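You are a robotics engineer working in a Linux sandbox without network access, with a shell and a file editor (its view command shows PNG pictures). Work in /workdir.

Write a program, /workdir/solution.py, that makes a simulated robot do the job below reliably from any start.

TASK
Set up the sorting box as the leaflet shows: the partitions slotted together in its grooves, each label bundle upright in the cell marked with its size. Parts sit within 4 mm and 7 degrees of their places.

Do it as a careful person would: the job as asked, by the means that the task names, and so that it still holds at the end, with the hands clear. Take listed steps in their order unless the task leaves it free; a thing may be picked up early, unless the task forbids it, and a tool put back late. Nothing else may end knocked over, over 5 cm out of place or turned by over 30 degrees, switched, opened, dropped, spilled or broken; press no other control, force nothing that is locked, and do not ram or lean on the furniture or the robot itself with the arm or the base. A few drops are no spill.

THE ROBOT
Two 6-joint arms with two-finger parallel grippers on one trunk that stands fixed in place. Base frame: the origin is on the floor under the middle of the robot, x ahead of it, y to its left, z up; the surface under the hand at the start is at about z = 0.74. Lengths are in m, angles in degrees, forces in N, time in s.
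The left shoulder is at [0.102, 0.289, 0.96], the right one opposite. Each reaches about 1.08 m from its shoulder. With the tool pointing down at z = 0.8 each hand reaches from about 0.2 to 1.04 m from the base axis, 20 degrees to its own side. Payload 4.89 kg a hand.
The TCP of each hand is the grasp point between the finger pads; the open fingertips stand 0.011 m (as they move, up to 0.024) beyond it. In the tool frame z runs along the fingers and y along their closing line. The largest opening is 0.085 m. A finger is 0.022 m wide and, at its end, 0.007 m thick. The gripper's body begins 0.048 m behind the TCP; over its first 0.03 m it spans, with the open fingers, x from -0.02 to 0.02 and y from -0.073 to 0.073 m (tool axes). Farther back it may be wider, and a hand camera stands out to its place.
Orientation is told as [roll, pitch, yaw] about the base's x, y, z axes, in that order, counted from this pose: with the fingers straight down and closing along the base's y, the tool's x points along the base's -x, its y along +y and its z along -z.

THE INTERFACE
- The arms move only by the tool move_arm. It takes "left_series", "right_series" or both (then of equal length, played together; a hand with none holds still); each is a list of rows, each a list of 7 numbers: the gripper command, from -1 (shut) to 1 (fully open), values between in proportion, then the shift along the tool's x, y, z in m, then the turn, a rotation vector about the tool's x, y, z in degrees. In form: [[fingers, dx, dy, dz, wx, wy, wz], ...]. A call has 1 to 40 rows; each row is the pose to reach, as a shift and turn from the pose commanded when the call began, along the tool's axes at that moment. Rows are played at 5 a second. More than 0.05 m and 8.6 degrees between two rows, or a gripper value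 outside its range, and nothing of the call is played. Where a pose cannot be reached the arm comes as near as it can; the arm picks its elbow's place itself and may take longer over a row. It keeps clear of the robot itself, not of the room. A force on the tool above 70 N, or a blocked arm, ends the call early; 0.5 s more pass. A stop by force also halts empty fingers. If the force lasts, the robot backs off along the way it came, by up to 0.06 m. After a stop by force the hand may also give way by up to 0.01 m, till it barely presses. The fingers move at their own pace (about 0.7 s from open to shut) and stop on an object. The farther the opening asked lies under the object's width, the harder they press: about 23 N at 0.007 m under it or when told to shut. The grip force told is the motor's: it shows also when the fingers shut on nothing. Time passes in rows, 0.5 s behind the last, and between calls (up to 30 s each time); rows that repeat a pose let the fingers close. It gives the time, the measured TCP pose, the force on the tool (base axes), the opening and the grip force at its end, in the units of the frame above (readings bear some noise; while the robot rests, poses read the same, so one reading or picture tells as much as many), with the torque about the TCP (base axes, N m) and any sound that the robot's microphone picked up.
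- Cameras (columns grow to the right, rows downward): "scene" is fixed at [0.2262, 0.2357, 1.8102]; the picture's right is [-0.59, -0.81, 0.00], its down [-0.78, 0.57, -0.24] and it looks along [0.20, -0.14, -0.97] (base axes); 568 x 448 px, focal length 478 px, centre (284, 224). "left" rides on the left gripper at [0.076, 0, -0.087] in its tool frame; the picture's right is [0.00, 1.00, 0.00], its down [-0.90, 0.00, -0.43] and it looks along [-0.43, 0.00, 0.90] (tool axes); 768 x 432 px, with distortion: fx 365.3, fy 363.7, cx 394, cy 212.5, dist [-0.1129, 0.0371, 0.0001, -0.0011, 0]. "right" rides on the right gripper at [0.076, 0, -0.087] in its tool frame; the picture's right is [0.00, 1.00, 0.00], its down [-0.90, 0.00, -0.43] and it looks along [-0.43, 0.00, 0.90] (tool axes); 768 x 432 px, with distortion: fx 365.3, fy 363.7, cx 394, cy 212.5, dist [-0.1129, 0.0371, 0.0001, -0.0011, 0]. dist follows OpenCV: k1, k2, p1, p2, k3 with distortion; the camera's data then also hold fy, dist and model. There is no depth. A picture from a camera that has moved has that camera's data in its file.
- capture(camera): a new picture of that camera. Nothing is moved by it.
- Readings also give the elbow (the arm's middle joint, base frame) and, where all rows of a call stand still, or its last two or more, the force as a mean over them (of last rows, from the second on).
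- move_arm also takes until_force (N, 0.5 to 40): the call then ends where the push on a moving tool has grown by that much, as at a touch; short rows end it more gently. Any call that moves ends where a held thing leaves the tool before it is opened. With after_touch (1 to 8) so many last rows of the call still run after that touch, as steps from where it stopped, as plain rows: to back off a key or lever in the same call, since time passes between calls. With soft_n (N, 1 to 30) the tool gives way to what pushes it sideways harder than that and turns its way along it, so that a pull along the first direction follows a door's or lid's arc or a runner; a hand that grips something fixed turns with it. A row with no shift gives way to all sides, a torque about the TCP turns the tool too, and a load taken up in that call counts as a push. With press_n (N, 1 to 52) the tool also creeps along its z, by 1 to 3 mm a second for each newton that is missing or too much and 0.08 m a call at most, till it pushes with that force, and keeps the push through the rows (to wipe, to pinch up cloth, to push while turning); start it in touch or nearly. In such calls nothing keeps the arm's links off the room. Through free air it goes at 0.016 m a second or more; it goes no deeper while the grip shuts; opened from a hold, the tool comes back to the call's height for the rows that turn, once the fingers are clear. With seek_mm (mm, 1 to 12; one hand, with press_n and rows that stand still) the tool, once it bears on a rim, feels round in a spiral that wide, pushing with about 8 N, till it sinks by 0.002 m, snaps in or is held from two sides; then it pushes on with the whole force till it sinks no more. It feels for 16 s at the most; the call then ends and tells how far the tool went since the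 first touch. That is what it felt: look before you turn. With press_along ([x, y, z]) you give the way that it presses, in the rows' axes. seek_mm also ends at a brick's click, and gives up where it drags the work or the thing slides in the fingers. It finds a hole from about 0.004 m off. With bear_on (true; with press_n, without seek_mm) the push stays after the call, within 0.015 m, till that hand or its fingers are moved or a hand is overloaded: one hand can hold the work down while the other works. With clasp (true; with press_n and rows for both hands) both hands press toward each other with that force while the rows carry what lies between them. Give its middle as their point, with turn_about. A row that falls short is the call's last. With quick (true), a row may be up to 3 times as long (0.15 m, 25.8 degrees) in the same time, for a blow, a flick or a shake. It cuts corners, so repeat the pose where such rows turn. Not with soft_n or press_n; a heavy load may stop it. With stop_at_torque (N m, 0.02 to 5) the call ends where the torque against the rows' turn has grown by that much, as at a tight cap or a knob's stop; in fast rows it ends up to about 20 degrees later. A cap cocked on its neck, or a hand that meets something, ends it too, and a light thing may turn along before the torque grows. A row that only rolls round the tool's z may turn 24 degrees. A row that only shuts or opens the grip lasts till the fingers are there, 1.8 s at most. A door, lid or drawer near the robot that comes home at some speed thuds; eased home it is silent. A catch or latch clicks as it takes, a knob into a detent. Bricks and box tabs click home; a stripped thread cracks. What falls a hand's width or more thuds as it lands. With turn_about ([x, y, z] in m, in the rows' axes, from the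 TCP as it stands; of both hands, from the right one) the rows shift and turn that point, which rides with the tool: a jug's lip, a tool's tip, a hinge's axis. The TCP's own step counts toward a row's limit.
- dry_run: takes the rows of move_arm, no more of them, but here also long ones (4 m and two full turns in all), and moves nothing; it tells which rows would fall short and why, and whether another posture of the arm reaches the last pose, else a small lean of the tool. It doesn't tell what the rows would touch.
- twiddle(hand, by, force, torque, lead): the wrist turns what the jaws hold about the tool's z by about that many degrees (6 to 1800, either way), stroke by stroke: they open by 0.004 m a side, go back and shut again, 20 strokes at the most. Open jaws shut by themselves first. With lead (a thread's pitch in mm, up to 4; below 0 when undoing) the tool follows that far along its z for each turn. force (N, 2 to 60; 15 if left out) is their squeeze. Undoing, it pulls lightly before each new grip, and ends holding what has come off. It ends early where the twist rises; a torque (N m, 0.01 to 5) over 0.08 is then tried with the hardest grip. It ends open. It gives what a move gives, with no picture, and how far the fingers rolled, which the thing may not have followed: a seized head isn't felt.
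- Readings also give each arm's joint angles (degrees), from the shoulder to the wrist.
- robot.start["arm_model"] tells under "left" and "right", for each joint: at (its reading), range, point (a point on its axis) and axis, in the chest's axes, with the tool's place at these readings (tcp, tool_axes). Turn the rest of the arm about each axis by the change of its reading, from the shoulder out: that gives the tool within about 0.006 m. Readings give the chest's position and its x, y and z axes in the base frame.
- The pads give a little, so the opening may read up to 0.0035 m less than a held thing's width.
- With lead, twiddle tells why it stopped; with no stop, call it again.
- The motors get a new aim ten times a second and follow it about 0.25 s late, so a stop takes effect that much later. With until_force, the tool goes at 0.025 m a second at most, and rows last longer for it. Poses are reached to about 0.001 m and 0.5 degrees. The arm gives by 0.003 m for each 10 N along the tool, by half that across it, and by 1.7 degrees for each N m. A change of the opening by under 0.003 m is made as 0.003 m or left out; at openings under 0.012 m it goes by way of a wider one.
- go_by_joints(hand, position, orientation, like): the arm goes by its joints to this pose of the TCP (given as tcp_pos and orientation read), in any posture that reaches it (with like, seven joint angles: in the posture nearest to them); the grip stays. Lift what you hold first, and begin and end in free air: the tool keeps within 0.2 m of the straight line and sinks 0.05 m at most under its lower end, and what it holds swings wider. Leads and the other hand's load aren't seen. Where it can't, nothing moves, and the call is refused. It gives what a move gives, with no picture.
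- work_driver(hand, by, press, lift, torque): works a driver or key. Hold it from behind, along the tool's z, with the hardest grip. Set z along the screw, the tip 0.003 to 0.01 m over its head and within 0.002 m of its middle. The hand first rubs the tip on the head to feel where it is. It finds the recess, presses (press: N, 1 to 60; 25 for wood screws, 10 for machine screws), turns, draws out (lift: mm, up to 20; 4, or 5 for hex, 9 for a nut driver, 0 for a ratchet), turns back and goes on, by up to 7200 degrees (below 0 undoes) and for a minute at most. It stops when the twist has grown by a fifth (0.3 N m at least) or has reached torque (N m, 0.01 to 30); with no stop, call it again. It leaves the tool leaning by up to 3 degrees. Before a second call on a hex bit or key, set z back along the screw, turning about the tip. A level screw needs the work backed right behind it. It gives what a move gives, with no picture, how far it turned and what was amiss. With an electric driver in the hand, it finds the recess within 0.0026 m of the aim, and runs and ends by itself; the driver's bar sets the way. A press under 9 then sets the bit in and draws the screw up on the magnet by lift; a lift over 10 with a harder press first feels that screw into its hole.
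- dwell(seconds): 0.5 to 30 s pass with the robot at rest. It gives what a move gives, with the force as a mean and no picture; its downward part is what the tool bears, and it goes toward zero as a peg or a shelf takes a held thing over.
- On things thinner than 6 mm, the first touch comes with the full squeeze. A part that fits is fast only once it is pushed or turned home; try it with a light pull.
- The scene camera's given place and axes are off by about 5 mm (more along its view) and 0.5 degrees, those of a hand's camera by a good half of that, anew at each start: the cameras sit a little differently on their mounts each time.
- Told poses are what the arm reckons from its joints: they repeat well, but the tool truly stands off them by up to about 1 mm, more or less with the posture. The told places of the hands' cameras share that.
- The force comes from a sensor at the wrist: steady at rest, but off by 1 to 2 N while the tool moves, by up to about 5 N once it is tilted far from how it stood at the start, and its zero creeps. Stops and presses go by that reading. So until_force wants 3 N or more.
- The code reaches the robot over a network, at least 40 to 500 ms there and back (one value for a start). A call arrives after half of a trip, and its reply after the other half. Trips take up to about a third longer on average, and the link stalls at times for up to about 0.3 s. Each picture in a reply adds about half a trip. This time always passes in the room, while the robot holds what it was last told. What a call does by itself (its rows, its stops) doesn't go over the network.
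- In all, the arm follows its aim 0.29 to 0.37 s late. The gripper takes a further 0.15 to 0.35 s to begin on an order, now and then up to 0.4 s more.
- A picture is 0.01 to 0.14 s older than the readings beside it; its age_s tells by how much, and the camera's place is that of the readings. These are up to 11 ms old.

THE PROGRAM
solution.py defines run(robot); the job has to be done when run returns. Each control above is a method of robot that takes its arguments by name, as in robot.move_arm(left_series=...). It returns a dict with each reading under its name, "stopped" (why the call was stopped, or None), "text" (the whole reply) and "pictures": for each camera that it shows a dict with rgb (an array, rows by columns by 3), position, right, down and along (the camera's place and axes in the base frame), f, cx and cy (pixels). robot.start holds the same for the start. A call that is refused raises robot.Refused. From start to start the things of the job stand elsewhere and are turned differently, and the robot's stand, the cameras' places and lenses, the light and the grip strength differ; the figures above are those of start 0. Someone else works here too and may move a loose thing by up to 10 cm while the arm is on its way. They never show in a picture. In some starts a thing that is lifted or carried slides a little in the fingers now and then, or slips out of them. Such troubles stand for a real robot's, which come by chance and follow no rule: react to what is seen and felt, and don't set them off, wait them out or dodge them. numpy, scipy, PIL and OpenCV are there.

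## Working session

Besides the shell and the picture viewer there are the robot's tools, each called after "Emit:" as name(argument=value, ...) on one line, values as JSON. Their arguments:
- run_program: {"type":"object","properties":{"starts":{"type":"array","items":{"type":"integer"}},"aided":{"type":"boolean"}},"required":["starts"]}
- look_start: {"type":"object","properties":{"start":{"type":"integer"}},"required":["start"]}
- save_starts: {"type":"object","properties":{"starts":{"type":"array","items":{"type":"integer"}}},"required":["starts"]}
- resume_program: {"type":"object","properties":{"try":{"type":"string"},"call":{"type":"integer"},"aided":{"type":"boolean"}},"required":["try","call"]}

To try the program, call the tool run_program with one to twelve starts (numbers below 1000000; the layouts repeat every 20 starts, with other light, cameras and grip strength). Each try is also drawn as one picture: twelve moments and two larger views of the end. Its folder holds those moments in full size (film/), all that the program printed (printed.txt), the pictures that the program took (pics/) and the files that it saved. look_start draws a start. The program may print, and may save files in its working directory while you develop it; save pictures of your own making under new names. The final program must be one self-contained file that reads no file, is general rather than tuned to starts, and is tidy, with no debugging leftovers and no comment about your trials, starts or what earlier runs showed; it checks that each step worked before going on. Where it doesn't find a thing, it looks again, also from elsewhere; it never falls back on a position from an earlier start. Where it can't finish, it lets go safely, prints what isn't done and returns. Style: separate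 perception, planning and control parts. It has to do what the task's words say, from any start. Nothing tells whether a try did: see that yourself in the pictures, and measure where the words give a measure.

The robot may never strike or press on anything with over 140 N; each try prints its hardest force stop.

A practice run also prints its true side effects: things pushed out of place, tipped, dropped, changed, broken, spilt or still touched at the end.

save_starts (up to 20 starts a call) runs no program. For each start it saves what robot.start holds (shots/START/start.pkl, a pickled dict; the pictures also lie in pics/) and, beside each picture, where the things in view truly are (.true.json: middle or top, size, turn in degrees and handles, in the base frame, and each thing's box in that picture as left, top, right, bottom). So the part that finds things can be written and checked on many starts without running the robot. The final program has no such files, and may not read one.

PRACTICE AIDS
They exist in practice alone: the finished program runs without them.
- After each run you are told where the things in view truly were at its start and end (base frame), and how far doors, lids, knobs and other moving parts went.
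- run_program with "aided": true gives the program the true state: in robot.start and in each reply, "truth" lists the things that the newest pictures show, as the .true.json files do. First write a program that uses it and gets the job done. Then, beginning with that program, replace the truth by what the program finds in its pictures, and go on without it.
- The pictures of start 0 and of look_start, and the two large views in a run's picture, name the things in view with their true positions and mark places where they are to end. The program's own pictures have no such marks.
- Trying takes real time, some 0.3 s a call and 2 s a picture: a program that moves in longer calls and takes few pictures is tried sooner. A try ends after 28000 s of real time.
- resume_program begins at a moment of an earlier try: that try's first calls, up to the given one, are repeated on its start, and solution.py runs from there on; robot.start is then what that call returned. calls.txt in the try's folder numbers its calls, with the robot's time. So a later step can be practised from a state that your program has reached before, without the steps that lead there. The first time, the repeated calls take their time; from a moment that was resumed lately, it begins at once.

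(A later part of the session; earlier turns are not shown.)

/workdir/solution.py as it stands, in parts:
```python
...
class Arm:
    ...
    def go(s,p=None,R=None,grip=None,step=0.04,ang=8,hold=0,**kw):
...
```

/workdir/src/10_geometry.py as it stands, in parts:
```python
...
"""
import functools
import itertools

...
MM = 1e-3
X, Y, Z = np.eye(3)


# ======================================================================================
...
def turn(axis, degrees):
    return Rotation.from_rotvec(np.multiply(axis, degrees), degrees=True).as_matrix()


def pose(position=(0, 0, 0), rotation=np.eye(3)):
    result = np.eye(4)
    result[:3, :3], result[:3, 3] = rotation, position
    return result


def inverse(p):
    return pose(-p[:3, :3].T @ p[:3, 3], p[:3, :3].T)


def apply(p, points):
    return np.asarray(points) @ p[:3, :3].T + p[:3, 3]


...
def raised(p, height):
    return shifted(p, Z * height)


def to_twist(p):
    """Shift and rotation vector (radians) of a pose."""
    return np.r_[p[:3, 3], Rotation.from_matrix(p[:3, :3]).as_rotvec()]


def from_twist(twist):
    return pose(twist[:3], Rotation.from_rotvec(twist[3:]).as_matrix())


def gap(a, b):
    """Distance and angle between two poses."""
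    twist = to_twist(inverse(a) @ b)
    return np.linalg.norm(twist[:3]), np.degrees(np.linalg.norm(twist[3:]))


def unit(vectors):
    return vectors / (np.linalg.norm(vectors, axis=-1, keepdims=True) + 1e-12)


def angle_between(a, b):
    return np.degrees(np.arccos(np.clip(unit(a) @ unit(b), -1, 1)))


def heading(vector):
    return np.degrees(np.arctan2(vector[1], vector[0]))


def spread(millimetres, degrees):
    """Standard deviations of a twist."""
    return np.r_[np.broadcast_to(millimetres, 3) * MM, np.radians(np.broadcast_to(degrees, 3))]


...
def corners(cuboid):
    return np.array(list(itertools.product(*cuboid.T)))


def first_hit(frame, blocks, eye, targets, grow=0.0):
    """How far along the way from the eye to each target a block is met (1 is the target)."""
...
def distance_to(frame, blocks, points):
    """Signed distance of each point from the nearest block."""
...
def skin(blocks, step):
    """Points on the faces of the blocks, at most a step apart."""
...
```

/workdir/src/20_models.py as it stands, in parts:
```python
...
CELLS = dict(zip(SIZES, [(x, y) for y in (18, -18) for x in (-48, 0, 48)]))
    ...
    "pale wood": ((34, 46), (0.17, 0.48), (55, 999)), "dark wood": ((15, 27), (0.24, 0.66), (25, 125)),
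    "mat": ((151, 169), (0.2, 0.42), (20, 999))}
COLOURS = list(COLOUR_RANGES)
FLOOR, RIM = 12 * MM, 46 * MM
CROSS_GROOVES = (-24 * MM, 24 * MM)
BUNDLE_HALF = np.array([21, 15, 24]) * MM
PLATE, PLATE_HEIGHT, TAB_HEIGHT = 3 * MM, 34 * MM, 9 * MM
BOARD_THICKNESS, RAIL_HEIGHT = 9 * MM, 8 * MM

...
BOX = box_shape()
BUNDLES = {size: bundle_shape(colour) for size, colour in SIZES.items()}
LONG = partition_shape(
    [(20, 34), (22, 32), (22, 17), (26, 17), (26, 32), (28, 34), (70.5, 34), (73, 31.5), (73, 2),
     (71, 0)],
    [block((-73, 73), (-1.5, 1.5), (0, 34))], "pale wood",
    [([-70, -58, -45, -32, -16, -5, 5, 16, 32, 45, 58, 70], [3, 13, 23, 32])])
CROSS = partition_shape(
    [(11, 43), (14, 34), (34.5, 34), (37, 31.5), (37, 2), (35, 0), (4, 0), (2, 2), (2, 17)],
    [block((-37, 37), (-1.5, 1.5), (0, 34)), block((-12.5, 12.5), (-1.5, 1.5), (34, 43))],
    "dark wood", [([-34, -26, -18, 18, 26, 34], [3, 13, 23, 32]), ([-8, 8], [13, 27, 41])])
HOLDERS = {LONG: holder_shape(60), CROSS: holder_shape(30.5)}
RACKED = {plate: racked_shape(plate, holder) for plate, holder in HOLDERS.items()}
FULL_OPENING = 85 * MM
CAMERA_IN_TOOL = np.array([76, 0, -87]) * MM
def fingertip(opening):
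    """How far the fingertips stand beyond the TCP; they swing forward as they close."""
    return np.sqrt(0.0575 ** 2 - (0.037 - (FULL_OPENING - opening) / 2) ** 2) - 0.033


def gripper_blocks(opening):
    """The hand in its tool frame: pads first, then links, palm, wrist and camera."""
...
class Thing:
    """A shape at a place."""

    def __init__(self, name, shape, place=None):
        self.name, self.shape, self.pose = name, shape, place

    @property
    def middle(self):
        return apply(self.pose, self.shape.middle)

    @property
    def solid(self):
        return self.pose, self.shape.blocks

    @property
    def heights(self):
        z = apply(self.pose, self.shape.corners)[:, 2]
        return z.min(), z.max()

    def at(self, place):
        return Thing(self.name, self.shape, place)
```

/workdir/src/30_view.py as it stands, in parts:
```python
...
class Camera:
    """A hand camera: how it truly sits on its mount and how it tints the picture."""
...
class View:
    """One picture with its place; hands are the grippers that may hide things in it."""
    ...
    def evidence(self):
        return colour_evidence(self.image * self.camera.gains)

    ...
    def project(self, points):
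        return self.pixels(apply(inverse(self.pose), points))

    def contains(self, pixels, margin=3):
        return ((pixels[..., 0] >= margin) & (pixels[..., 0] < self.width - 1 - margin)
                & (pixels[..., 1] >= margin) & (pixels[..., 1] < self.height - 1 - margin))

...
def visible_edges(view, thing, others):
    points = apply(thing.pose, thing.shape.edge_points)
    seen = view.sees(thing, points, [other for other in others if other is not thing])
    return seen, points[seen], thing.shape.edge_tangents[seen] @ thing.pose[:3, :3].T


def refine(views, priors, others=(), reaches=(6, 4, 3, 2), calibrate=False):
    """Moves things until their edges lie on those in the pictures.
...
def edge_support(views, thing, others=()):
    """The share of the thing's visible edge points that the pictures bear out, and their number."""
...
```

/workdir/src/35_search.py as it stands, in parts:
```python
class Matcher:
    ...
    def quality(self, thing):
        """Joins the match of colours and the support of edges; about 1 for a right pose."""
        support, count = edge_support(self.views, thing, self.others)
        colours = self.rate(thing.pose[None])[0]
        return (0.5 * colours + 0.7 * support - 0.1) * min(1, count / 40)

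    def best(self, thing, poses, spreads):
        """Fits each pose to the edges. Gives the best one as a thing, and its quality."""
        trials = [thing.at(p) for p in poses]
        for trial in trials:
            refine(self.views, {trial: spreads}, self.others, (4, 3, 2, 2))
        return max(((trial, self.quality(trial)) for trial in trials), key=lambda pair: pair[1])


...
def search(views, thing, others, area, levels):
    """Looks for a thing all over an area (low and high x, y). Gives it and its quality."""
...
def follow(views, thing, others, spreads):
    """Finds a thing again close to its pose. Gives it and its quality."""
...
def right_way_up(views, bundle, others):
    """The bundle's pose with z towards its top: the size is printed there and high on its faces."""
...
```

```bash
cd /workdir && python - <<'E'
p='/workdir/src/35_search.py'; t=open(p).read()
t=t.replace('''        """Joins the match of colours and the support of edges; about 1 for a right pose."""
''','''        """Joins the match of colours and the support of edges; about 1 for a right pose."""
        if any(np.linalg.norm(other.middle - thing.middle) < 8 * MM for other in self.others
               if other.shape is not BOX and thing.shape is not BOX):
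            return 0.0
''')
t=t.replace('''        trials = [thing.at(p) for p in poses]
        for trial in trials:
            refine(self.views, {trial: spreads}, self.others, (4, 3, 2, 2))
        return max(((trial, self.quality(trial)) for trial in trials), key=lambda pair: pair[1])
''','''        fits = []
        for trial in map(thing.at, poses):
            refine(self.views, {trial: spreads}, self.others, (4, 3, 2, 2))
            fits.append((trial, self.quality(trial)))
        return max(fits, key=lambda fit: fit[1])
''')
open(p,'w').write(t)
p='/workdir/src/20_models.py'; t=open(p).read()
t=t.replace('''    "mat": ((151, 169), (0.2, 0.42), (20, 999))}''','''    "mat": ((151, 169), (0.2, 0.42), (20, 999)), "table": ((-999, 999), (0, 0.17), (68, 999))}''')
t=t.replace('''    """A shape at a place."""

    def __init__(self, name, shape, place=None):
        self.name, self.shape, self.pose = name, shape, place
''','''    """A shape at a place. A part also has a seat: its pose in the finished box, in the box's axes."""

    def __init__(self, name, shape, place=None, seat=None):
        self.name, self.shape, self.pose, self.seat = name, shape, place, seat
''')
t=t.replace('''        return Thing(self.name, self.shape, place)
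''','''        return Thing(self.name, self.shape, place, self.seat)


def parts_in_order():
    """The parts in the order of the leaflet."""
    parts = [Thing("long partition", LONG, seat=pose(Z * FLOOR))]
    parts += [Thing(f"{name} cross partition", CROSS, seat=pose((x, 0, FLOOR), turn(Z, 90)))
              for name, x in zip(("left", "right"), CROSS_GROOVES)]
    return parts + [Thing(f"bundle {size}", BUNDLES[size], seat=pose((x * MM, y * MM, FLOOR + BUNDLE_HALF[2])))
                    for size, (x, y) in CELLS.items()]
''')
open(p,'w').write(t)
p='/workdir/src/10_geometry.py'; t=open(p).read()
t=t.replace('''import functools
''','''import collections
import functools
''')
t=t.replace('''def spread(millimetres''','''def wrapped(degrees):
    return (degrees + 180) % 360 - 180


def tool_rotation(yaw, pitch=0):
    return turn(Z, yaw) @ turn(Y, pitch) @ TOOL_DOWN


def lean_and_yaw(tool):
    """A tool pose's lean from straight down, as a rotation vector, and its yaw before leaning."""
    lean = unit(np.cross(-Z, tool[:3, 2])) * angle_between(-Z, tool[:3, 2])
    return lean, heading(turn(lean, 1).T @ -tool[:3, 0])


def spread(millimetres''')
t=t.replace('''X, Y, Z = np.eye(3)
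''','''X, Y, Z = np.eye(3)
TOOL_DOWN = np.diag([-1.0, 1.0, -1.0])
''')
t=t.replace('''def to_twist(p):''','''def backed(tool, distance):
    """The tool pose drawn back along the fingers."""
    return tool @ pose(-Z * distance)


def half_turned(p):
    return p @ pose(rotation=turn(Z, 180))


def to_twist(p):''')
open(p,'w').write(t)
E
cat > src/38_scene.py <<'E'
class Scene:
    """What is known of the things, kept up to date from pictures."""

    def __init__(self):
        self.box = Thing("box", BOX)
        self.parts = parts_in_order()
        self.holders = []
        self.overview = []

    @property
    def level(self):
        """Height of the mat on which the box stands."""
        return self.box.pose[2, 3]

    def others(self, *things):
        return [other for other in [self.box, *self.holders, *self.parts]
                if other.pose is not None and other not in things]

    def seat_of(self, part):
        """Of the part's two equal poses in its seat, the one nearer to its pose."""
        seat = self.box.pose @ part.seat
        return min(seat, half_turned(seat), key=lambda p: gap(p, part.pose)[1])

    def is_seated(self, part):
        if part.pose is None:
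            return False
        distance, angle = gap(self.seat_of(part), part.pose)
        return distance < 3.2 * MM and angle < 6

    def move_box(self, place):
        for part in filter(self.is_seated, self.parts):
            part.pose = place @ inverse(self.box.pose) @ part.pose
        self.box.pose = place

    def track_box(self, views):
        """Finds the box again close to where it was."""
        found, quality = follow(views, self.box, self.others(self.box), spread((3, 3, 0.1), (0.02, 0.02, 2)))
        if quality > LIKELY:
            self.move_box(found.pose)
        return quality > LIKELY

    def seek_box(self, views, area, level):
        outside = [other for other in self.others(self.box)
                   if other.seat is None or not self.is_seated(other)]
        found, quality = search(views, self.box, outside, area, [level])
        if quality > LIKELY:
            self.move_box(found.pose)
        return quality > LIKELY

    def calibrate(self, views):
        """Finds how the camera sits on its mount, from pictures of the box from many sides."""
        prior = {self.box: spread(10, (0.1, 0.1, 3))}
        refine(views[:5], prior, reaches=(8, 5, 3), calibrate=True)
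        refine(views, prior, reaches=(8, 5, 3, 2, 2), calibrate=True)
        views[0].camera.slack = spread(0.25, 0.03)

    def track(self, views, part):
        """Finds a part again close to where it was."""
        others = self.others(part)
        if self.is_seated(part) and edge_support(views, part, others)[1] < 40:
            return True
        racked = any(gap(holder.pose, part.pose)[0] < 5 * MM for holder in self.holders)
        play = spread((3, 1, 0.3), (2, 0.1, 1)) if racked else spread(3, 4)
        found, quality = follow(views, part, others, play)
        if quality > LIKELY:
            part.pose = found.pose
        return quality > LIKELY

    def track_held(self, views, part, closing):
        """Measures a held part against the box; closing is the fingers' line in the part's axes."""
        play = spread(4 - 3.3 * np.abs(closing), 0.6 + 6 * np.abs(closing))
        found, quality = follow(views, part, self.others(part), play)
        if quality > LIKELY:
            part.pose, box = found.pose, self.box.at(self.box.pose)
            refine(views, {part: play, box: spread((2, 2, 0.1), (0.02, 0.02, 1))},
                   self.others(part, self.box), (2, 2))
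            self.move_box(box.pose)
        return quality > LIKELY

    def seek(self, views, part):
        """Looks for a part all round the box."""
        centre = self.box.middle[:2]
        area, others = (centre - (0.28, 0.35), centre + (0.25, 0.35)), self.others(part)
        if part.shape in RACKED:
            found, quality = search(views, Thing(part.name, RACKED[part.shape]), others, area, [self.level])
            if quality > SURE - 0.08:
                part.pose = found.pose
                self.holders.append(Thing("holder", HOLDERS[part.shape], found.pose))
                return
        found, quality = search(views, part, others, area, [self.level - BOARD_THICKNESS / 3])
        if quality > LIKELY + 0.08:
            part.pose = found.pose
            if part.shape not in RACKED:
                part.pose = right_way_up(views, part, others)

    def take_stock(self, views):
        """Brings all parts up to date; those not found have no pose afterwards."""
        self.overview = views
        lost = [part for part in self.parts if part.pose is None or not self.track(views, part)]
        for part in lost:
            part.pose = None
        for part in sorted(lost, key=lambda part: part.shape in RACKED):
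            self.seek(views, part)

    def seen_against(self, points, colours):
        """Through which points some picture shows a surface of one of these colours."""
        seen = np.zeros(len(points), bool)
        for view in self.overview:
            pixels = view.project(points)
            free = view.contains(pixels)
            for hand in view.hands:
                free &= np.isinf(first_hit(*hand, view.eye, points, 2 * MM))
            for step in ((-2, -2), (-2, 2), (2, -2), (2, 2)):
                columns, rows = (pixels[free] + step + 0.5).astype(int).T
                free[free] = view.evidence[rows, columns][:, [*map(COLOURS.index, colours)]].max(1) > 0
            seen |= free
        return seen

    def free_spots(self, part):
        """Places on the mat with room for a bundle and fingers round it, the roomiest first."""
        grid = itertools.product(np.arange(-0.12, 0.081, 0.02), np.arange(-0.26, 0.261, 0.02), [0])
        spots = np.array(list(grid)) + self.box.pose[:3, 3]
        ring = np.array([turn(Z, angle) @ X * 0.033 for angle in range(0, 360, 45)])
        on_mat = self.seen_against((spots[:, None] + ring).reshape(-1, 3), ["mat"])
        spots = spots[on_mat.reshape(len(spots), -1).all(1)]
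        room = np.min([distance_to(*other.solid, spots + Z * 0.01) for other in self.others(part)], axis=0)
        return spots[np.argsort(-room)][:(room > 0.036).sum()]


E
cat > src/40_plan.py <<'E'
# ======================================================================================
# Planning
# ======================================================================================

SHOULDERS = {"left": np.array([0.102, 0.289, 0.96]), "right": np.array([0.102, -0.289, 0.96])}
TRAVEL_HEIGHT = 0.14    # of the TCP over the mat: what it holds then clears the filled box
APPROACH = 35 * MM

# hold is the thing's pose in the tool's axes; width is what lies between the pads.
Grasp = collections.namedtuple("Grasp", "hold width opening cost")


def wrist_angle(tool, side="left"):
    """About how far the arm's last joint is turned in this pose."""
    return wrapped(lean_and_yaw(tool)[1] - heading(tool[:3, 3] - SHOULDERS[side]))


def is_comfortable(tool):
    """Whether the wrist has room and the hand leans, if much, to the robot or sideways."""
    leaning = angle_between(tool[:3, 2], -Z) > 30
    return abs(wrist_angle(tool)) < (145 if leaning else 160) and not (leaning and tool[0, 2] < -0.15)


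def eye_pose(eye, yaw, pitch):
    """The tool pose that puts the hand's camera at the eye."""
    rotation = tool_rotation(yaw, pitch)
    return pose(eye - rotation @ CAMERA_IN_TOOL, rotation)


def survey_poses(centre):
    """Tool poses that show the box and all round it: wide views first, then close ones."""
    views = [((0, -0.13, 0.38), 0, 25), ((-0.15, -0.05, 0.33), 0, 0), ((0, 0.13, 0.38), 0, 25),
             ((0, 0.2, 0.33), -90, 0), ((0, 0.076, 0.23), -90, 0), ((-0.076, 0, 0.23), 0, 0),
             ((0, -0.076, 0.23), 90, 0), ((0, -0.2, 0.33), 90, 0)]
    return [eye_pose(centre + offset, yaw, pitch) for offset, yaw, pitch in views]


def clearance(tool, opening, things, level):
    """The least distance of the hand from the things and from the mat."""
    blocks = gripper_blocks(opening)
    tips = apply(tool, np.vstack([corners(b) for b in blocks]))
    room = tips[:, 2].min() - level
    for thing in things:
        points = apply(thing.pose, thing.shape.skin)
        if distance_to(*thing.solid, tips).min() < 0.04:
            room = min(room, distance_to(tool, blocks, points).min(), distance_to(*thing.solid, tips).min())
    return room


def grasps_at(tip, approach, closing, width, cost):
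    """The grasps, with either finger on either side, whose fingertips reach this point."""
    for line, (margin, narrow) in itertools.product((closing, -closing), ((10, 0), (7, 1), (5, 2.5))):
        rotation = np.column_stack([np.cross(line, approach), line, approach])
        hold = inverse(pose(tip - approach * fingertip(width), rotation))
        yield Grasp(hold, width, width + 2 * margin * MM, cost + narrow)


def partition_grasps(part):
    """From above by the faces: a cross partition by its tab, the long one near its middle."""
    if part.shape is CROSS:
        return [*grasps_at(Z * (PLATE_HEIGHT + 1 * MM), -Z, Y, PLATE, 0)]
    return [grasp for x in (0, -12, 12, -36, 36)
            for grasp in grasps_at(np.array([x * MM, 0, PLATE_HEIGHT - 14 * MM]), -Z, Y, PLATE, abs(x) / 10)]


def bundle_grasps(bundle, lean):
    """From the side that is up, or leaning from there by an angle about the fingers' line."""
    down = -bundle.pose[2, :3]
    vertical = np.abs(down).argmax()
    square = np.eye(3)[vertical] * np.sign(down[vertical])
    grasps = []
    for axis, way, slide in itertools.product({0, 1, 2} - {vertical}, {lean, -lean}, (0, -7, 7, -14, 14)):
        closing = np.eye(3)[axis]
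        approach, across = turn(closing, way) @ square, np.cross(closing, square)
        if abs(slide) * MM < np.abs(across) @ BUNDLE_HALF - 8 * MM:
            depth = (13 if vertical == 2 and not lean else 16) * MM
            tip = approach * (depth - (BUNDLE_HALF / (np.abs(approach) + 1e-9)).min()) + across * slide * MM
            grasps += grasps_at(tip, approach, closing, 2 * BUNDLE_HALF[axis], (axis != 1) * 2 + abs(slide) / 4)
    return grasps


def choose_grasp(scene, part, grasps, failed):
    """The grasp with the most room for the hand, if any has enough; failed holds come last."""
    best, least = None, np.inf
    for grasp in sorted(grasps, key=lambda grasp: grasp.cost):
        tool = part.pose @ inverse(grasp.hold)
        outward = -tool[:2, 0] @ unit(scene.box.middle[:2] - X[:2] * 0.3 - part.middle[:2])
        cost = grasp.cost + 0.4 * (1 + outward) + 8 * sum(np.allclose(grasp.hold, hold) for hold in failed)
        if cost >= least or not is_comfortable(tool):
            continue
        room = min(clearance(backed(tool, back), grasp.opening, scene.others(part), part.heights[0])
                   for back in (0, APPROACH / 2, APPROACH))
        fingers = apply(tool, skin(gripper_blocks(grasp.opening + 4 * MM)[:2], 12 * MM))
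        unknown = ~scene.seen_against(fingers, ["mat", "table"])
        cost += max(0, 5 - room / MM) + 0.3 * unknown.sum()
        if room > 0.8 * MM and cost < least:
            best, least = grasp, cost
    return best


def obstacle_of(scene, part, grasps):
    """The loose bundle that stands most in the way of taking a part."""
    tool = part.pose @ inverse(grasps[0].hold)
    loose = [other for other in scene.others(part) if other.shape in BUNDLES.values()
             and not scene.is_seated(other)]
    return min(loose, key=lambda other: clearance(tool, grasps[0].opening, [other], 0), default=None)


def choose_rest(scene, bundle, grasp, attitudes):
    """A pose on a free spot of the mat, in one of the attitudes, in which the hand can let go."""
    for wanted, spot, attitude in itertools.product((15 * MM, 4 * MM), scene.free_spots(bundle)[:25], attitudes):
        rest = pose(spot + Z * (np.abs(attitude[2]) @ BUNDLE_HALF), attitude)
        tool = rest @ inverse(grasp.hold)
        if is_comfortable(tool) and clearance(tool, grasp.opening, scene.others(bundle), 0) > wanted:
            return rest
    return None


def level_attitudes(bundle_rotation):
    """The rotations that keep the same side up: those with the bundle's top to the robot first."""
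    up = bundle_rotation[2] * (np.abs(bundle_rotation[2]) == np.abs(bundle_rotation[2]).max())
    attitudes = [rotation for rotation in Rotation.create_group("O").as_matrix() if rotation[2] @ unit(up) > 0.9]
    return sorted((rotation for rotation in attitudes if rotation[0, 2] < 0.5), key=lambda r: r[0, 2])


def entry_poses(part):
    """The way into the seat, in the seat's axes, from hovering to a little below the rim.

    A partition is hardly shorter than its grooves allow. So one end dips in first and is pushed
    against the back of its groove, and then the other end is lowered.
    """
    depth = RIM - FLOOR
    if part.shape not in RACKED:
        return [pose(Z * (2 * BUNDLE_HALF[2] + 6 * MM)), pose(Z * (depth - 6 * MM))]
    half = part.shape.corners[:, 0].max()
    tilt = np.degrees(4 * MM / half)
    steps = [(-1.5, 10, tilt), (-1.5, -4.5, tilt), (1.0, -4.5, tilt), (1.2, -7, 0)]
    return [pose((half + along * MM, 0, depth + height * MM), turn(Y, angle)) @ pose(-X * half)
            for along, height, angle in steps]


def release_height(scene, part, seat, hold, opening):
    """How far over its seat a part has to be let go, so that the fingers touch nothing."""
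    for height in np.arange(0, 0.02, 0.5 * MM):
        tool = raised(seat @ inverse(hold), height)
        if clearance(tool, opening, scene.others(part), scene.level) > 0.9 * MM:
            break
    return height


E
cat > src/50_control.py <<'E'
# ======================================================================================
# Control
# ======================================================================================

class Arm:
    """One arm with its gripper and camera; aim is the pose that it was last told to take."""

    def __init__(self, robot, side):
        self.robot, self.side, self.camera = robot, side, Camera()
        self.read(robot.start)
        self.aim, self.grip = self.pose, FULL_OPENING

    def read(self, reply):
        angles = Rotation.from_euler("xyz", reply[f"{self.side}_orientation"], degrees=True)
        self.pose = pose(reply[f"{self.side}_tcp_pos"], angles.as_matrix() @ TOOL_DOWN)
        self.opening = min(reply[f"{self.side}_opening"], FULL_OPENING)

    @property
    def solid(self):
        return self.pose, gripper_blocks(self.opening)

    def line(self, start, end, step, degrees):
        """Poses from one to another, the way round that keeps the wrist within its range."""
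        ends = [np.r_[p[:3, 3], lean_and_yaw(p)[0],
                      wrist_angle(p, self.side) + heading(p[:3, 3] - SHOULDERS[self.side])] for p in (start, end)]
        change = ends[1] - ends[0]
        count = max(np.linalg.norm(change[:3]) / step, (np.linalg.norm(change[3:6]) + abs(change[6])) / degrees)
        return [pose(s[:3], turn(s[3:6], 1) @ tool_rotation(s[6]))
                for s in np.linspace(*ends, int(np.ceil(count)) + 1)[1:]]

    def play(self, poses, **options):
        """Sends poses as rows. Tells whether the hand got to the last one unhindered."""
        for first in range(0, len(poses), 21):
            batch = poses[first:first + 21]
            twists = np.array([to_twist(inverse(self.aim) @ p) for p in batch])
            rows = [[2 * float(self.grip) / FULL_OPENING - 1, *t[:3].tolist(), *np.degrees(t[3:]).tolist()]
                    for t in twists]
            reply = self.robot.move_arm(**{f"{self.side}_series": rows}, **options)
            self.read(reply)
            distance, angle = gap(batch[-1], self.pose)
            if reply["stopped"] or distance > 0.02 or angle > 5:
                self.aim = self.pose
                return False
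            self.aim = batch[-1]
        distance, angle = gap(self.aim, self.pose)
        self.aim = self.aim @ from_twist(0.15 * to_twist(inverse(self.aim) @ self.pose))
        return distance < 3 * MM and angle < 2

    def move(self, *targets, step=0.04, degrees=8, **options):
        stops = [self.aim, *targets]
        poses = [p for a, b in zip(stops, stops[1:]) for p in self.line(a, b, step, degrees)]
        return self.play(poses + [targets[-1]] * 2, **options)

    def feel(self, *targets, step=3 * MM, force=5):
        """Moves slowly and stops at a touch. Tells whether it got there without one."""
        return self.move(*targets, step=step, degrees=1.5, until_force=force)

    def travel(self, target, height):
        """Goes up to the height, across, and down to the target."""
        ends = [raised(p, max(0, height - p[2, 3])) for p in (self.aim, target)]
        return self.move(*ends, target)

    def set_grip(self, opening):
        self.grip = min(opening, FULL_OPENING)
        self.play([self.aim] * 5)


E
cat > src/60_job.py <<'E'
# ======================================================================================
# The job
# ======================================================================================

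class GiveUp(Exception):
    """The job cannot be finished."""


class Job:
    """The left arm does the work; the right one holds its camera to the box when a part goes in."""

    def __init__(self, robot):
        self.robot, self.scene = robot, Scene()
        self.arm, self.helper = Arm(robot, "left"), Arm(robot, "right")
        self.failed = collections.defaultdict(list)
        self.hold = None

    @property
    def travel_height(self):
        return self.scene.level + TRAVEL_HEIGHT

    # ---- looking

    def view(self, arm):
        picture = self.robot.capture(camera=arm.side)["pictures"][arm.side]
        return View(picture, arm.camera, [self.arm.solid, self.helper.solid])

    def view_from(self, tool):
        self.arm.travel(tool, tool[2, 3])
        return self.view(self.arm)

    def park_helper(self):
        self.helper.travel(pose((0.5, -0.5, 1.15), tool_rotation(20)), 0)

    def bring_helper(self):
        self.helper.travel(eye_pose(self.scene.box.pose[:3, 3] + (0.19, -0.27, 0.21), 125, -35), 0)

    def find_box(self):
        """Looks for the box from high up. Gives the view that shows it."""
        for x, y in ((0.47, 0), (0.42, 0.2), (0.42, -0.15), (0.55, 0.05)):
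            view = self.view_from(eye_pose(np.array([x, y, 1.25]), 0, 25))
            level = TABLE_HEIGHT + BOARD_THICKNESS if self.scene.box.pose is None else self.scene.level
            if self.scene.seek_box([view], ((x - 0.25, y - 0.35), (x + 0.3, y + 0.35)), level):
                return view
        raise GiveUp("the box is not to be found")

    def survey(self, calibrate=False):
        """Looks over the whole work place and finds all things anew."""
        self.park_helper()
        self.arm.grip = FULL_OPENING
        views = [self.find_box()]
        poses = survey_poses(self.scene.box.pose[:3, 3])
        if calibrate:
            views += [self.view_from(tool) for tool in poses]
            self.scene.calibrate(views)
            views = views[:5] + views[-1:]
        else:
            views += [self.view_from(tool) for tool in poses[:4] + poses[-1:]]
            self.scene.track_box(views)
        self.scene.take_stock(views)

    def look_closely(self, part, yaw):
        """Looks at a part from two sides, ending with the tool at this yaw. Tells if it is there."""
        above = np.r_[part.middle[:2], self.travel_height]
        last = pose(above, tool_rotation(yaw))
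        first = pose(above, tool_rotation(yaw - np.copysign(80, wrist_angle(last))))
        self.arm.grip = FULL_OPENING
        return self.scene.track([self.view_from(first), self.view_from(last)], part)

    def measure_held(self, part):
        """Finds the box and the held part with both cameras. Tells if both were as expected."""
        part.pose = self.arm.pose @ self.hold
        views = [self.view(self.arm), self.view(self.helper)]
        if not (self.scene.track_box(views) and self.scene.track_held(views, part, self.hold[1, :3])):
            return False
        self.hold = inverse(self.arm.pose) @ part.pose
        return True

    # ---- handling

    def is_holding(self, grasp):
        return abs(self.arm.opening - grasp.width) < min(4 * MM, grasp.width / 2)

    def let_go(self, opening):
        self.arm.set_grip(opening)
        self.hold = None
        self.arm.move(backed(self.arm.aim, APPROACH), step=0.01)
        self.arm.travel(raised(self.arm.aim, max(0, self.travel_height - self.arm.aim[2, 3])), 0)

    def pick(self, part, grasp):
        """Takes a part and lifts it. Tells whether the hand has it."""
        arm, tool = self.arm, part.pose @ inverse(grasp.hold)
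        arm.grip = grasp.opening
        if arm.travel(backed(tool, APPROACH), self.travel_height) and arm.feel(tool, step=4 * MM):
            arm.set_grip(0)
            if self.is_holding(grasp):
                self.hold = grasp.hold
                arm.move(raised(arm.aim, 0.02), step=0.005)
                arm.move(raised(arm.aim, self.travel_height - arm.aim[2, 3]), step=0.02)
                return self.is_holding(grasp)
        self.failed[part].append(grasp.hold)
        self.let_go(grasp.opening)
        return False

    def set_down(self, part, grasp, rest):
        """Puts the held part down in a pose on the mat."""
        tool = rest @ inverse(self.hold)
        self.arm.travel(raised(tool, 0.025), self.travel_height)
        self.arm.feel(raised(tool, -2 * MM), step=2 * MM, force=4)
        part.pose = rest
        self.let_go(grasp.opening)

    def insert(self, part, grasp):
        """Brings the held part into its seat and lets go. Tells whether it got that far."""
        arm, scene = self.arm, self.scene
        seats = [part.seat, half_turned(part.seat)]
        seat = min(seats, key=lambda s: abs(wrist_angle(scene.box.pose @ s @ inverse(self.hold))))
        hover, *entry = entry_poses(part)

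        def tool_for(step):
            return scene.box.pose @ seat @ step @ inverse(self.hold)

        self.bring_helper()
        arm.travel(raised(tool_for(hover), 0.012), self.travel_height)
        for _ in range(6):
            arm.feel(tool_for(hover))
            if not self.is_holding(grasp) or not self.measure_held(part):
                return False
            distance, angle = gap(arm.pose, tool_for(hover))
            if distance > 2.5 * MM or angle > 2.5:
                continue
            if arm.feel(tool_for(raised(hover, -2 * MM)), *map(tool_for, entry), step=2 * MM):
                if not self.measure_held(part):
                    return False
                distance, angle = gap(part.pose, scene.box.pose @ seat @ pose(Z * entry[-1][2, 3]))
                if distance < 3 * MM and angle < (1.5 if part.shape is LONG else 3.5):
                    opening = grasp.width + 10 * MM
                    height = release_height(scene, part, scene.box.pose @ seat, self.hold, opening)
                    arm.feel(tool_for(pose(Z * (height or -1 * MM))), force=8)
                    if arm.pose[2, 3] < tool_for(pose(Z * height))[2, 3] + 2.5 * MM:
                        part.pose = scene.box.pose @ seat
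                        self.let_go(opening)
                        return True
            arm.move(raised(arm.aim, tool_for(hover)[2, 3] - arm.aim[2, 3]), step=0.005)
        return False

    # ---- steps

    def options(self, part):
        """The grasps to choose from for the part's next move, and the attitudes to put it down in."""
        if part.shape in RACKED:
            return [(partition_grasps(part), None)]
        if part.pose[2, 2] > 0.75:
            return [(bundle_grasps(part, 0), None)]
        upright = [turn(Z, yaw) for yaw in range(0, 360, 90)]
        turning = [grasp for grasp in bundle_grasps(part, 45) if grasp.hold[2, 2] < -0.5]
        moving = (bundle_grasps(part, 0), level_attitudes(part.pose[:3, :3]))
        spots = self.scene.free_spots(part)
        on_spot = len(spots) and np.linalg.norm(spots[:, :2] - part.middle[:2], axis=1).min() < 0.025
        return [(turning, upright), moving] if on_spot else [moving]

    def plan(self, part):
        for grasps, attitudes in self.options(part):
            grasp = choose_grasp(self.scene, part, grasps, self.failed[part])
            if grasp and attitudes is None:
                return grasp, None
            rest = grasp and choose_rest(self.scene, part, grasp, attitudes)
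            if rest is not None:
                return grasp, rest
        raise GiveUp(f"there is no room to take the {part.name}")

    def install(self, part):
        for _ in range(10):
            if part.pose is None:
                self.survey()
                continue
            if self.scene.is_seated(part):
                return
            self.park_helper()
            grasp, _ = self.plan(part)
            if not self.look_closely(part, lean_and_yaw(part.pose @ inverse(grasp.hold))[1]):
                part.pose = None
                continue
            grasp, rest = self.plan(part)
            if not self.pick(part, grasp):
                continue
            if rest is not None:
                self.set_down(part, grasp, rest)
            elif self.insert(part, grasp):
                views = [self.view(self.arm), self.view(self.helper)]
                if not (self.scene.track_box(views) and self.scene.track(views, part)):
                    part.pose = None
            else:
                raise GiveUp(f"the {part.name} does not go in")
        raise GiveUp(f"the {part.name} could not be put in")

    def do(self):
        self.survey(calibrate=True)
        for part in self.scene.parts:
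            self.install(part)


def run(robot):
    job = Job(robot)
    try:
        job.do()
    except (GiveUp, robot.Refused) as reason:
        print("Not done:", reason)
    job.park_helper()
E
sed -i 's/^BOARD_THICKNESS, RAIL_HEIGHT = 9 \* MM, 8 \* MM/TABLE_HEIGHT, BOARD_THICKNESS, RAIL_HEIGHT = 0.74, 9 * MM, 8 * MM/' src/20_models.py
cat > dev/debug.py <<'E'


# ---------------------------------------------------------------- development hooks
import time as _time, pickle as _pickle, traceback as _tb
np.set_printoptions(precision=1, suppress=True, linewidth=200)
_LOG = open("log.txt", "w"); _N = [0]; _JOB = [None]; _T = [0.0]
def _log(*a): print("%6.1f" % _T[0], *a, file=_LOG, flush=True)
def _tw(p):
    t = to_twist(p); return "%s %s" % (t[:3] * 1e3, np.degrees(t[3:]))
def _draw(views, things, tag):
    ims = []
    for view in views:
        im = np.clip(view.image, 0, 255).astype(np.uint8)[:, :, ::-1].copy()
        for t in things:
            if t.pose is None: continue
            _, p, _ = visible_edges(view, t, _JOB[0].scene.others(t))
            for u in view.project(p): cv2.circle(im, tuple(np.round(u * 16).astype(int)), 8, (255, 0, 255), -1, cv2.LINE_AA, 4)
        ims.append(im[::-1, ::-1])
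    while len(ims) % 2: ims.append(ims[0] * 0)
    _N[0] += 1
    cv2.imwrite("dbg_%03d_%s.jpg" % (_N[0], tag), np.vstack([np.hstack(ims[i:i + 2]) for i in range(0, len(ims), 2)]))
def _wrap(owner, name, after=None, before=None):
    f = getattr(owner, name) if not isinstance(owner, dict) else owner[name]
    def g(*a, **k):
        if before: before(*a, **k)
        r = f(*a, **k)
        if after: after(r, *a, **k)
        return r
    if isinstance(owner, dict): owner[name] = g
    else: setattr(owner, name, g)
_G = globals()
_wrap(_G, "follow", lambda r, v, t, *a: _log("   follow", t.name, "q%.2f" % r[1], _tw(inverse(t.pose) @ r[0].pose)))
_wrap(_G, "search", lambda r, v, t, *a: _log("   search", t.name, "q%.2f" % r[1], r[0] and _tw(r[0].pose)))
_wrap(_G, "choose_grasp", lambda r, s, p, *a: _log("  grasp", p.name, r and (_tw(r.hold), r.width, round(r.opening, 3), r.cost)))
_wrap(_G, "choose_rest", lambda r, *a: _log("  rest", r is not None and _tw(r)))
_wrap(_G, "release_height", lambda r, *a: _log("  release height %.1f" % (r * 1e3)))
_wrap(Scene, "take_stock", lambda r, s, v: _draw(v, s.others(), "stock"))
_wrap(Scene, "track_held", lambda r, s, v, p, c: (_draw(v, [s.box, p], "held"), _log("  held vs seat", r, _tw(inverse(s.seat_of(p)) @ p.pose))))
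_wrap(Scene, "track", lambda r, s, v, p: len(v) <= 2 and (_draw(v, [p], "track"), _log("  track", p.name, r, "seated", s.is_seated(p), _tw(inverse(s.seat_of(p)) @ p.pose))))
for _n in ("survey", "pick", "insert", "set_down", "install", "let_go", "look_closely"):
    _wrap(Job, _n, (lambda n: lambda r, *a, **k: _log(" <", n, r))(_n), (lambda n: lambda s, *a, **k: _log(">", n, *[x.name for x in a if isinstance(x, Thing)]))(_n))
class _Robot:
    def __init__(s, robot): s.r = robot; s.start = robot.start; s.Refused = robot.Refused; s.n = 0; s.caps = []
    def __getattr__(s, name): return getattr(s.r, name)
    def capture(s, **k):
        s.n += 1; r = s.r.capture(**k); j = _JOB[0]
        s.caps.append(dict(n=s.n, side=k["camera"], hands=[(a.pose, a.opening) for a in (j.arm, j.helper)], truth=r.get("truth")))
        _log("     #%d capture" % s.n, k["camera"]); return r
    def move_arm(s, **k):
        s.n += 1; r = s.r.move_arm(**k); _T[0] = r["time"]
        side = "left" if "left_series" in k else "right"; arm = _JOB[0].arm if side == "left" else _JOB[0].helper
        row = np.array(k[side + "_series"][-1]); aim = arm.aim @ from_twist(np.r_[row[1:4], np.radians(row[4:])]); arm.read(r)
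        _log("     #%d %s rows %d%s at" % (s.n, side[0], len(k[side + "_series"]), " feel" * ("until_force" in k)), arm.pose[:3, 3] * 1e3, "off", _tw(inverse(aim) @ arm.pose), "op %.1f" % (arm.opening * 1e3),
             "F", np.array(r[side + "_contact_force"]), "j7 %.0f" % r[side + "_joint angles"][-1], r["stopped"] or "", r.get("sound") or "")
        return r
_wrap(Job, "__init__", lambda r, s, *a: _JOB.__setitem__(0, s))
_run = run
def run(robot):
    t0 = _time.process_time(); robot = _Robot(robot)
    try: _run(robot)
    except Exception: print(_tb.format_exc()[-1200:])
    _pickle.dump(robot.caps, open("caps.pkl", "wb"))
    print("calls", robot.n, "pics", len(robot.caps), "cpu %.0f" % (_time.process_time() - t0))
E
cat > dev/build.sh <<'E'
#!/bin/bash
# build.sh [final]
cd /workdir; cat src/[0-9]*.py > solution.py
[ "$1" = final ] || cat dev/debug.py >> solution.py
python -c "import ast;ast.parse(open('solution.py').read())"
E
dev/build.sh
```

```text
(no output)
```

Emit:
run_program(starts=[27])

```text
start 27: the program ran to its end; ended at 131 s after 55 calls; force stops 0; side effects: sort long is still touched; picture: runs/008_start27/film.png
truly, at the start (base frame, m): long partition middle [0.555, 0.218, 0.766], turned -90.0 degrees; cross partition middle [0.48, 0.218, 0.77], turned -90.0 degrees; cross partition middle [0.405, 0.218, 0.77], turned -90.0 degrees; label bundle middle [0.345, -0.043, 0.773], turned -91.0 degrees; label bundle middle [0.572, -0.096, 0.773], turned 111.0 degrees; label bundle middle [0.4, -0.075, 0.773], turned 53.0 degrees; label bundle middle [0.353, 0.179, 0.773], turned -61.0 degrees; label bundle middle [0.366, 0.095, 0.773], turned -133.0 degrees; label bundle middle [0.556, 0.063, 0.773],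 turned 101.0 degrees; folded teal t-shirt middle [0.485, 0.436, 0.77], turned -89.0 degrees; sorting box middle [0.48, 0.055, 0.772], turned -90.0 degrees; sorting box leaflet middle [0.76, 0.036, 0.873], turned -98.0 degrees; folded teal t-shirt middle [0.491, 0.441, 0.75], turned -91.0 degrees; sorting board middle [0.475, 0.06, 0.749], turned -90.0 degrees; red t-shirt middle [0.635, -0.328, 0.767], its own corners (two of the hem, then the upper outer ends) [[0.724, -0.308, 0.746], [0.654, -0.249, 0.759], [0.58, -0.24, 0.755], [0.67, -0.429, 0.745]], the middle of its top edge [0.528, -0.295, 0.758], 24% lying open; shirt tray middle [0.52, -0.335, 0.76], turned -90.0 degrees
truly, at the end (base frame, m): long partition middle [0.479, 0.048, 0.814], turned 90.0 degrees; cross partition middle [0.486, 0.218, 0.771], turned -90.0 degrees; label bundle middle [0.347, -0.042, 0.773], turned -92.0 degrees; label bundle middle [0.573, -0.096, 0.773], turned 111.0 degrees; label bundle middle [0.402, -0.074, 0.773], turned 53.0 degrees; label bundle middle [0.356, 0.18, 0.773], turned -61.0 degrees; label bundle middle [0.369, 0.096, 0.773], turned -133.0 degrees; label bundle middle [0.558, 0.063, 0.773], turned 101.0 degrees; sorting box middle [0.482, 0.055, 0.772], turned -90.0 degrees; sorting board middle [0.478, 0.06, 0.749], turned -90.0 degrees; sorting box leaflet middle [0.76, 0.036, 0.873], turned -98.0 degrees; yellow t-shirt middle [0.41, -0.327, 0.766], its own corners (two of the hem, then the upper outer ends) [[0.466, -0.282, 0.76], [0.463, -0.314, 0.745], [0.407, -0.299, 0.745], [0.464, -0.431, 0.745]], the middle of its top edge [0.376, -0.343, 0.748], 23% lying open; shirt tray middle [0.52, -0.335, 0.76], turned -90.0 degrees; label feeder middle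 [0.626, -0.585, 0.777], turned -90.0 degrees; red t-shirt middle [0.635, -0.328, 0.767], its own corners (two of the hem, then the upper outer ends) [[0.724, -0.308, 0.746], [0.654, -0.249, 0.759], [0.58, -0.24, 0.755], [0.67, -0.429, 0.745]], the middle of its top edge [0.528, -0.295, 0.758], 24% lying open
Not done: the long partition does not go in
calls 55 pics 23 cpu 33
```

```bash
cd /workdir && ls runs/008_start27; cat runs/008_start27/log.txt | cut -c1-190; cat runs/008_start27/calls.txt | tail -8
```

```text
calls.txt
caps.pkl
dbg_001_stock.jpg
dbg_002_track.jpg
dbg_003_held.jpg
dbg_004_held.jpg
dbg_005_held.jpg
dbg_006_held.jpg
dbg_007_held.jpg
dbg_008_held.jpg
film
film.png
log.txt
pics
printed.txt
solution.py
   0.0 > survey
   3.5      #1 r rows 13 at [ 499.8 -500.5 1149.4] off [ 0.4 -0.4  0.6] [-0.2 -0.1  0.1] op 85.0 F [-0.1  0.5  0. ] j7 -48  
   8.1      #2 l rows 18 at [ 502.4   -0.2 1139. ] off [-0.3 -0.2 -0.1] [-0.2 -0.   0.1] op 85.0 F [-1.4  0.3 -1. ] j7 24  
   8.1      #3 capture left
   8.1    search box q1.09 [486.7  52.8 749.1] [ -0.   -0.1 -90.2]
  11.7      #4 l rows 6 at [ 519.2  -77.7 1018.4] off [-0.3 -0.5 -0.4] [-0.2 -0.   0.1] op 85.0 F [-1.4  0.2 -0.4] j7 29  
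  11.7      #5 capture left
  14.3      #6 l rows 6 at [413.1   3.  992.3] off [-0.4  0.2 -0.2] [ 0.1  0.1 -0. ] op 85.0 F [0. 0. 0.] j7 36  
  14.3      #7 capture left
  17.5      #8 l rows 9 at [ 518.8  182.9 1018.2] off [ 0.   0.1 -0. ] [0.3 0.1 0.1] op 85.0 F [-1.7  0.2 -0.6] j7 9  
  17.5      #9 capture left
  22.3      #10 l rows 17 at [486.7 176.7 992.4] off [-0.1  0.  -0.3] [-0.1 -0.   0.1] op 85.0 F [ 0.3  0.4 -0.3] j7 -76  
  22.3      #11 capture left
  25.0      #12 l rows 6 at [486.4  52.7 891.8] off [-0.1 -0.3  0.3] [-0.1 -0.   0.1] op 85.0 F [-0.2  0.4  0.3] j7 -63  
  25.0      #13 capture left
  29.6      #14 l rows 15 at [486.5  52.8 892. ] off [ 0.2 -0.   0.1] [-0.1 -0.   0.1] op 85.0 F [0.2 0.4 0.3] j7 27  
  29.6      #15 capture left
  34.1      #16 l rows 15 at [486.6  52.7 892. ] off [0.1 0.1 0.1] [-0.3  0.1 -0.3] op 85.0 F [-0.2  0.4  0.3] j7 117  
  34.1      #17 capture left
  37.4      #18 l rows 9 at [487.2 -71.3 992.7] off [ 0.1 -0.5 -0.6] [-0.3  0.1 -0.2] op 85.0 F [-0.3  0.3 -0.1] j7 127  
  37.4      #19 capture left
  37.4    search bundle S q0.69 [350.9 -47.7 771.6] [ 0.1  0.1 88.8]
  37.4    search bundle M q0.75 [ 578.3 -101.5  770.6] [ -0.9  -0.4 111. ]
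  37.4    search bundle L q0.72 [405.8 -80.2 770.9] [-0.3 -0.  52.9]
  37.4    search bundle XL q0.77 [358.4 175.7 768.6] [ -0.3   0.3 119.3]
  37.4    search bundle XXL q0.66 [371.3  90.2 770.5] [ 0.8  0.4 46.7]
  37.4    search bundle XXXL q0.72 [559.   56.8 770.4] [ -6.5  -6.6 101. ]
  37.4    search long partition q0.74 [561.2 212.6 748. ] [-0.3 -0.1 89.9]
  37.4    search left cross partition q0.78 [411.2 213.6 747.3] [ 0.   0.1 90. ]
  37.4    search right cross partition q0.77 [485.9 213.2 748.1] [-0.1  0.  90.1]
  37.4  < survey None
  37.4 > install long partition
  62.1      #20 r rows 3 at [ 499.8 -500.1 1149.7] off [ 0.2 -0.   0.3] [-0.1 -0.1  0.1] op 85.0 F [-0.1  0.2  0. ] j7 -48  
  62.1   grasp long partition ('[ 0.   0.  44.4] [  0. 180.   0.]', 0.003, 0.023, 0.0)
  62.1 > look_closely long partition
  66.0      #21 l rows 13 at [561.  212.5 888.2] off [ 0.2 -0.1 -0.3] [ 0.   0.1 -0.2] op 85.0 F [-0.4 -0.2  0.1] j7 18  
  66.0      #22 capture left
  69.8      #23 l rows 12 at [561.1 212.3 888.5] off [ 0.3  0.  -0.6] [-0.1  0.1 -0.1] op 85.0 F [-0.4  0.1  0.1] j7 98  
  69.8      #24 capture left
  69.8    follow long partition q1.02 [ 1.1 -0.1  0.3] [ 1.  -0.   0.1]
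  69.8   track long partition True seated False [164.  -75.  -11.4] [ 0.8 -0.   0. ]
  69.8  < look_closely True
  69.8   grasp long partition ('[ 0.   0.  44.4] [  0. 180.   0.]', 0.003, 0.023, 0.0)
  69.8 > pick long partition
  73.0      #25 l rows 5 at [562.3 213.3 827.7] off [ 0.5  0.  -0.1] [-0.1  0.  -0. ] op 22.8 F [-0.3  0.4  0. ] j7 98  
  76.2      #26 l rows 11 feel at [561.7 213.1 792.6] off [0.6 0.2 0. ] [-0.1  0.  -0. ] op 22.8 F [-0.4  0.1  0.3] j7 98  
  78.8      #27 l rows 5 at [560.6 213.4 792.8] off [ 0.2  1.2 -0.2] [-0.3  0.1  0.2] op 3.1 F [-3.8  0.   1.1] j7 98  
  81.2      #28 l rows 7 at [561.7 213.8 812.7] off [-0.2 -0.  -0.1] [ 0. -0. -0.] op 2.7 F [-0.2  0.2 -0.5] j7 98  
  83.3      #29 l rows 6 at [561.8 213.9 888. ] off [-0.3 -0.1 -0.1] [ 0. -0. -0.] op 2.7 F [-0.5  0.3 -0.8] j7 98  
  83.3  < pick True
  83.3 > insert long partition
  88.4      #30 r rows 20 at [ 611.8 -128.3  929.5] off [ 0.4 -0.1  0.6] [-0.1 -0.  -0.2] op 85.0 F [-0.6  0.4  1.4] j7 -126  
  93.6      #31 l rows 21 at [492.8  63.5 887.5] off [0.2 0.4 0.4] [-0.2 -0.3  0. ] op 2.7 F [-0.2  0.6  0.1] j7 -48  
  95.5      #32 l rows 5 at [486.1  49.2 864.1] off [0.3 0.2 0.1] [-0.3 -0.  -0.2] op 2.7 F [-0.4  0.4  0.1] j7 -61  
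  97.7      #33 l rows 6 feel at [486.6  49.1 851.9] off [0.2 0.7 0.3] [-0.3 -0.  -0.2] op 2.7 F [-0.1  0.   0. ] j7 -61  
  97.7      #34 capture left
  97.7      #35 capture right
  97.7    follow box q0.75 [-0.6 -6.7  0. ] [-0.   0.  -0.4]
  97.7    follow long partition q0.75 [ 1.3 -0.2  0.8] [ 1.1  1.2 -0.2]
  97.7   held vs seat True [ 0.9  7.4 46.5] [1.6 3.6 0.2]
 102.0      #36 l rows 5 feel at [480.5  51.9 853.1] off [0.1 0.  0.3] [-0.2  0.3 -0.3] op 2.7 F [-0.3  0.5 -0.4] j7 -62  
 102.0      #37 capture left
 102.0      #38 capture right
 102.0    follow box q0.77 [0.1 0.  0. ] [-0.  0. -0.]
 102.0    follow long partition q0.89 [0.2 0.4 3.2] [-0.1  0.8  0. ]
 102.0   held vs seat True [-1.5  0.6 50.6] [0.1 5.2 0.3]
 105.9      #39 l rows 4 feel at [480.3  53.2 850.6] off [-0.1  0.3 -0.1] [-0.3 -0.1 -0.1] op 2.7 F [-0.6  0.1 -0.1] j7 -63  
 105.9      #40 capture left
 105.9      #41 capture right
 105.9    follow box q0.77 [ 0.1 -0.1  0. ] [-0.  0.  0.]
 105.9    follow long partition q0.87 [-0.9 -0.1  1.4] [ 0. -1.  0.]
 105.9   held vs seat True [-1.6  0.5 49.1] [0.3 1.6 0.1]
 110.1      #42 l rows 17 feel at [479.9  52.2 846.6] off [  0.5  -0.5 -18.2] [-0.2  2.7 -0.2] op 2.7 F [-0.2  0.1  0.4] j7 -62 stopped in row 5 (left hand): the force on the tool changed by
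 111.7      #43 l rows 3 at [479.9  51.5 849.5] off [-0.7  0.  -0. ] [-0.   0.5 -0. ] op 2.7 F [-0.2 -0.1 -0.5] j7 -62  
 113.3      #44 l rows 3 feel at [479.9  51.5 849.5] off [-0.3 -0.1 -0. ] [-0.1  0.  -0.1] op 2.7 F [-0.5  0.2 -0.1] j7 -62  
 113.3      #45 capture left
 113.3      #46 capture right
 113.3    follow box q0.78 [-0.3 -0.1  0. ] [-0.  0. -0.]
 113.3    follow long partition q0.88 [-1.8 -0.2  5.2] [-0.1  0.1  0. ]
 113.3   held vs seat True [-2.7 -0.1 53.5] [0.  3.6 0.3]
 116.9      #47 l rows 4 feel at [480.1  50.8 847. ] off [ 0.4  0.  -3. ] [-0.1  0.4  0.2] op 2.7 F [-0.4  0.4  0.1] j7 -62 stopped in row 3 (left hand): the force on the tool changed by as 
 116.9      #48 capture left
 116.9      #49 capture right
 116.9    follow box q0.76 [-0.1  0.1  0. ] [-0.  0.  0.]
 116.9    follow long partition q0.85 [ 1.1  0.1 -1.7] [ 0.1 -0.2 -0.1]
 116.9   held vs seat True [-1.4 -0.  50.1] [ 0.1  4.4 -0.2]
 121.1      #50 l rows 18 feel at [480.3  51.3 844.9] off [ -0.6  -0.3 -21. ] [-0.1  3.3 -0. ] op 2.7 F [-0.6 -0.1  0.4] j7 -63 stopped in row 5 (left hand): the force on the tool changed by
 122.6      #51 l rows 3 at [480.2  51.4 844.9] off [ 0.1 -0.1  0.1] [0. 0. 0.] op 2.7 F [-0.6 -0.2  0.4] j7 -63  
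 124.2      #52 l rows 3 feel at [480.2  51.4 844.9] off [-0.3  0.   0.1] [-0.1  0.2  0. ] op 2.7 F [-0.7  0.   0.5] j7 -63  
 124.2      #53 capture left
 124.2      #54 capture right
 124.2    follow box q0.78 [ 0.2 -0.   0. ] [-0.  0. -0.]
 124.2    follow long partition q1.01 [ 6.2 -2.7 -8.3] [ 0.2 -2.  -0.1]
 124.2   held vs seat True [ 3.  -2.7 39.1] [ 0.2  2.  -0.2]
 124.2  < insert False
 131.3      #55 r rows 20 at [ 500.4 -500.7 1149.1] off [-0.1 -0.8  0.9] [-0.1  0.  -0.1] op 85.0 F [-0.5 -0.1  0.1] j7 -48  
48 117.2 s capture
49 117.8 s capture
50 121.1 s move_arm
51 122.6 s move_arm
52 124.2 s move_arm
53 124.5 s capture
54 124.9 s capture
55 131.3 s move_arm
```

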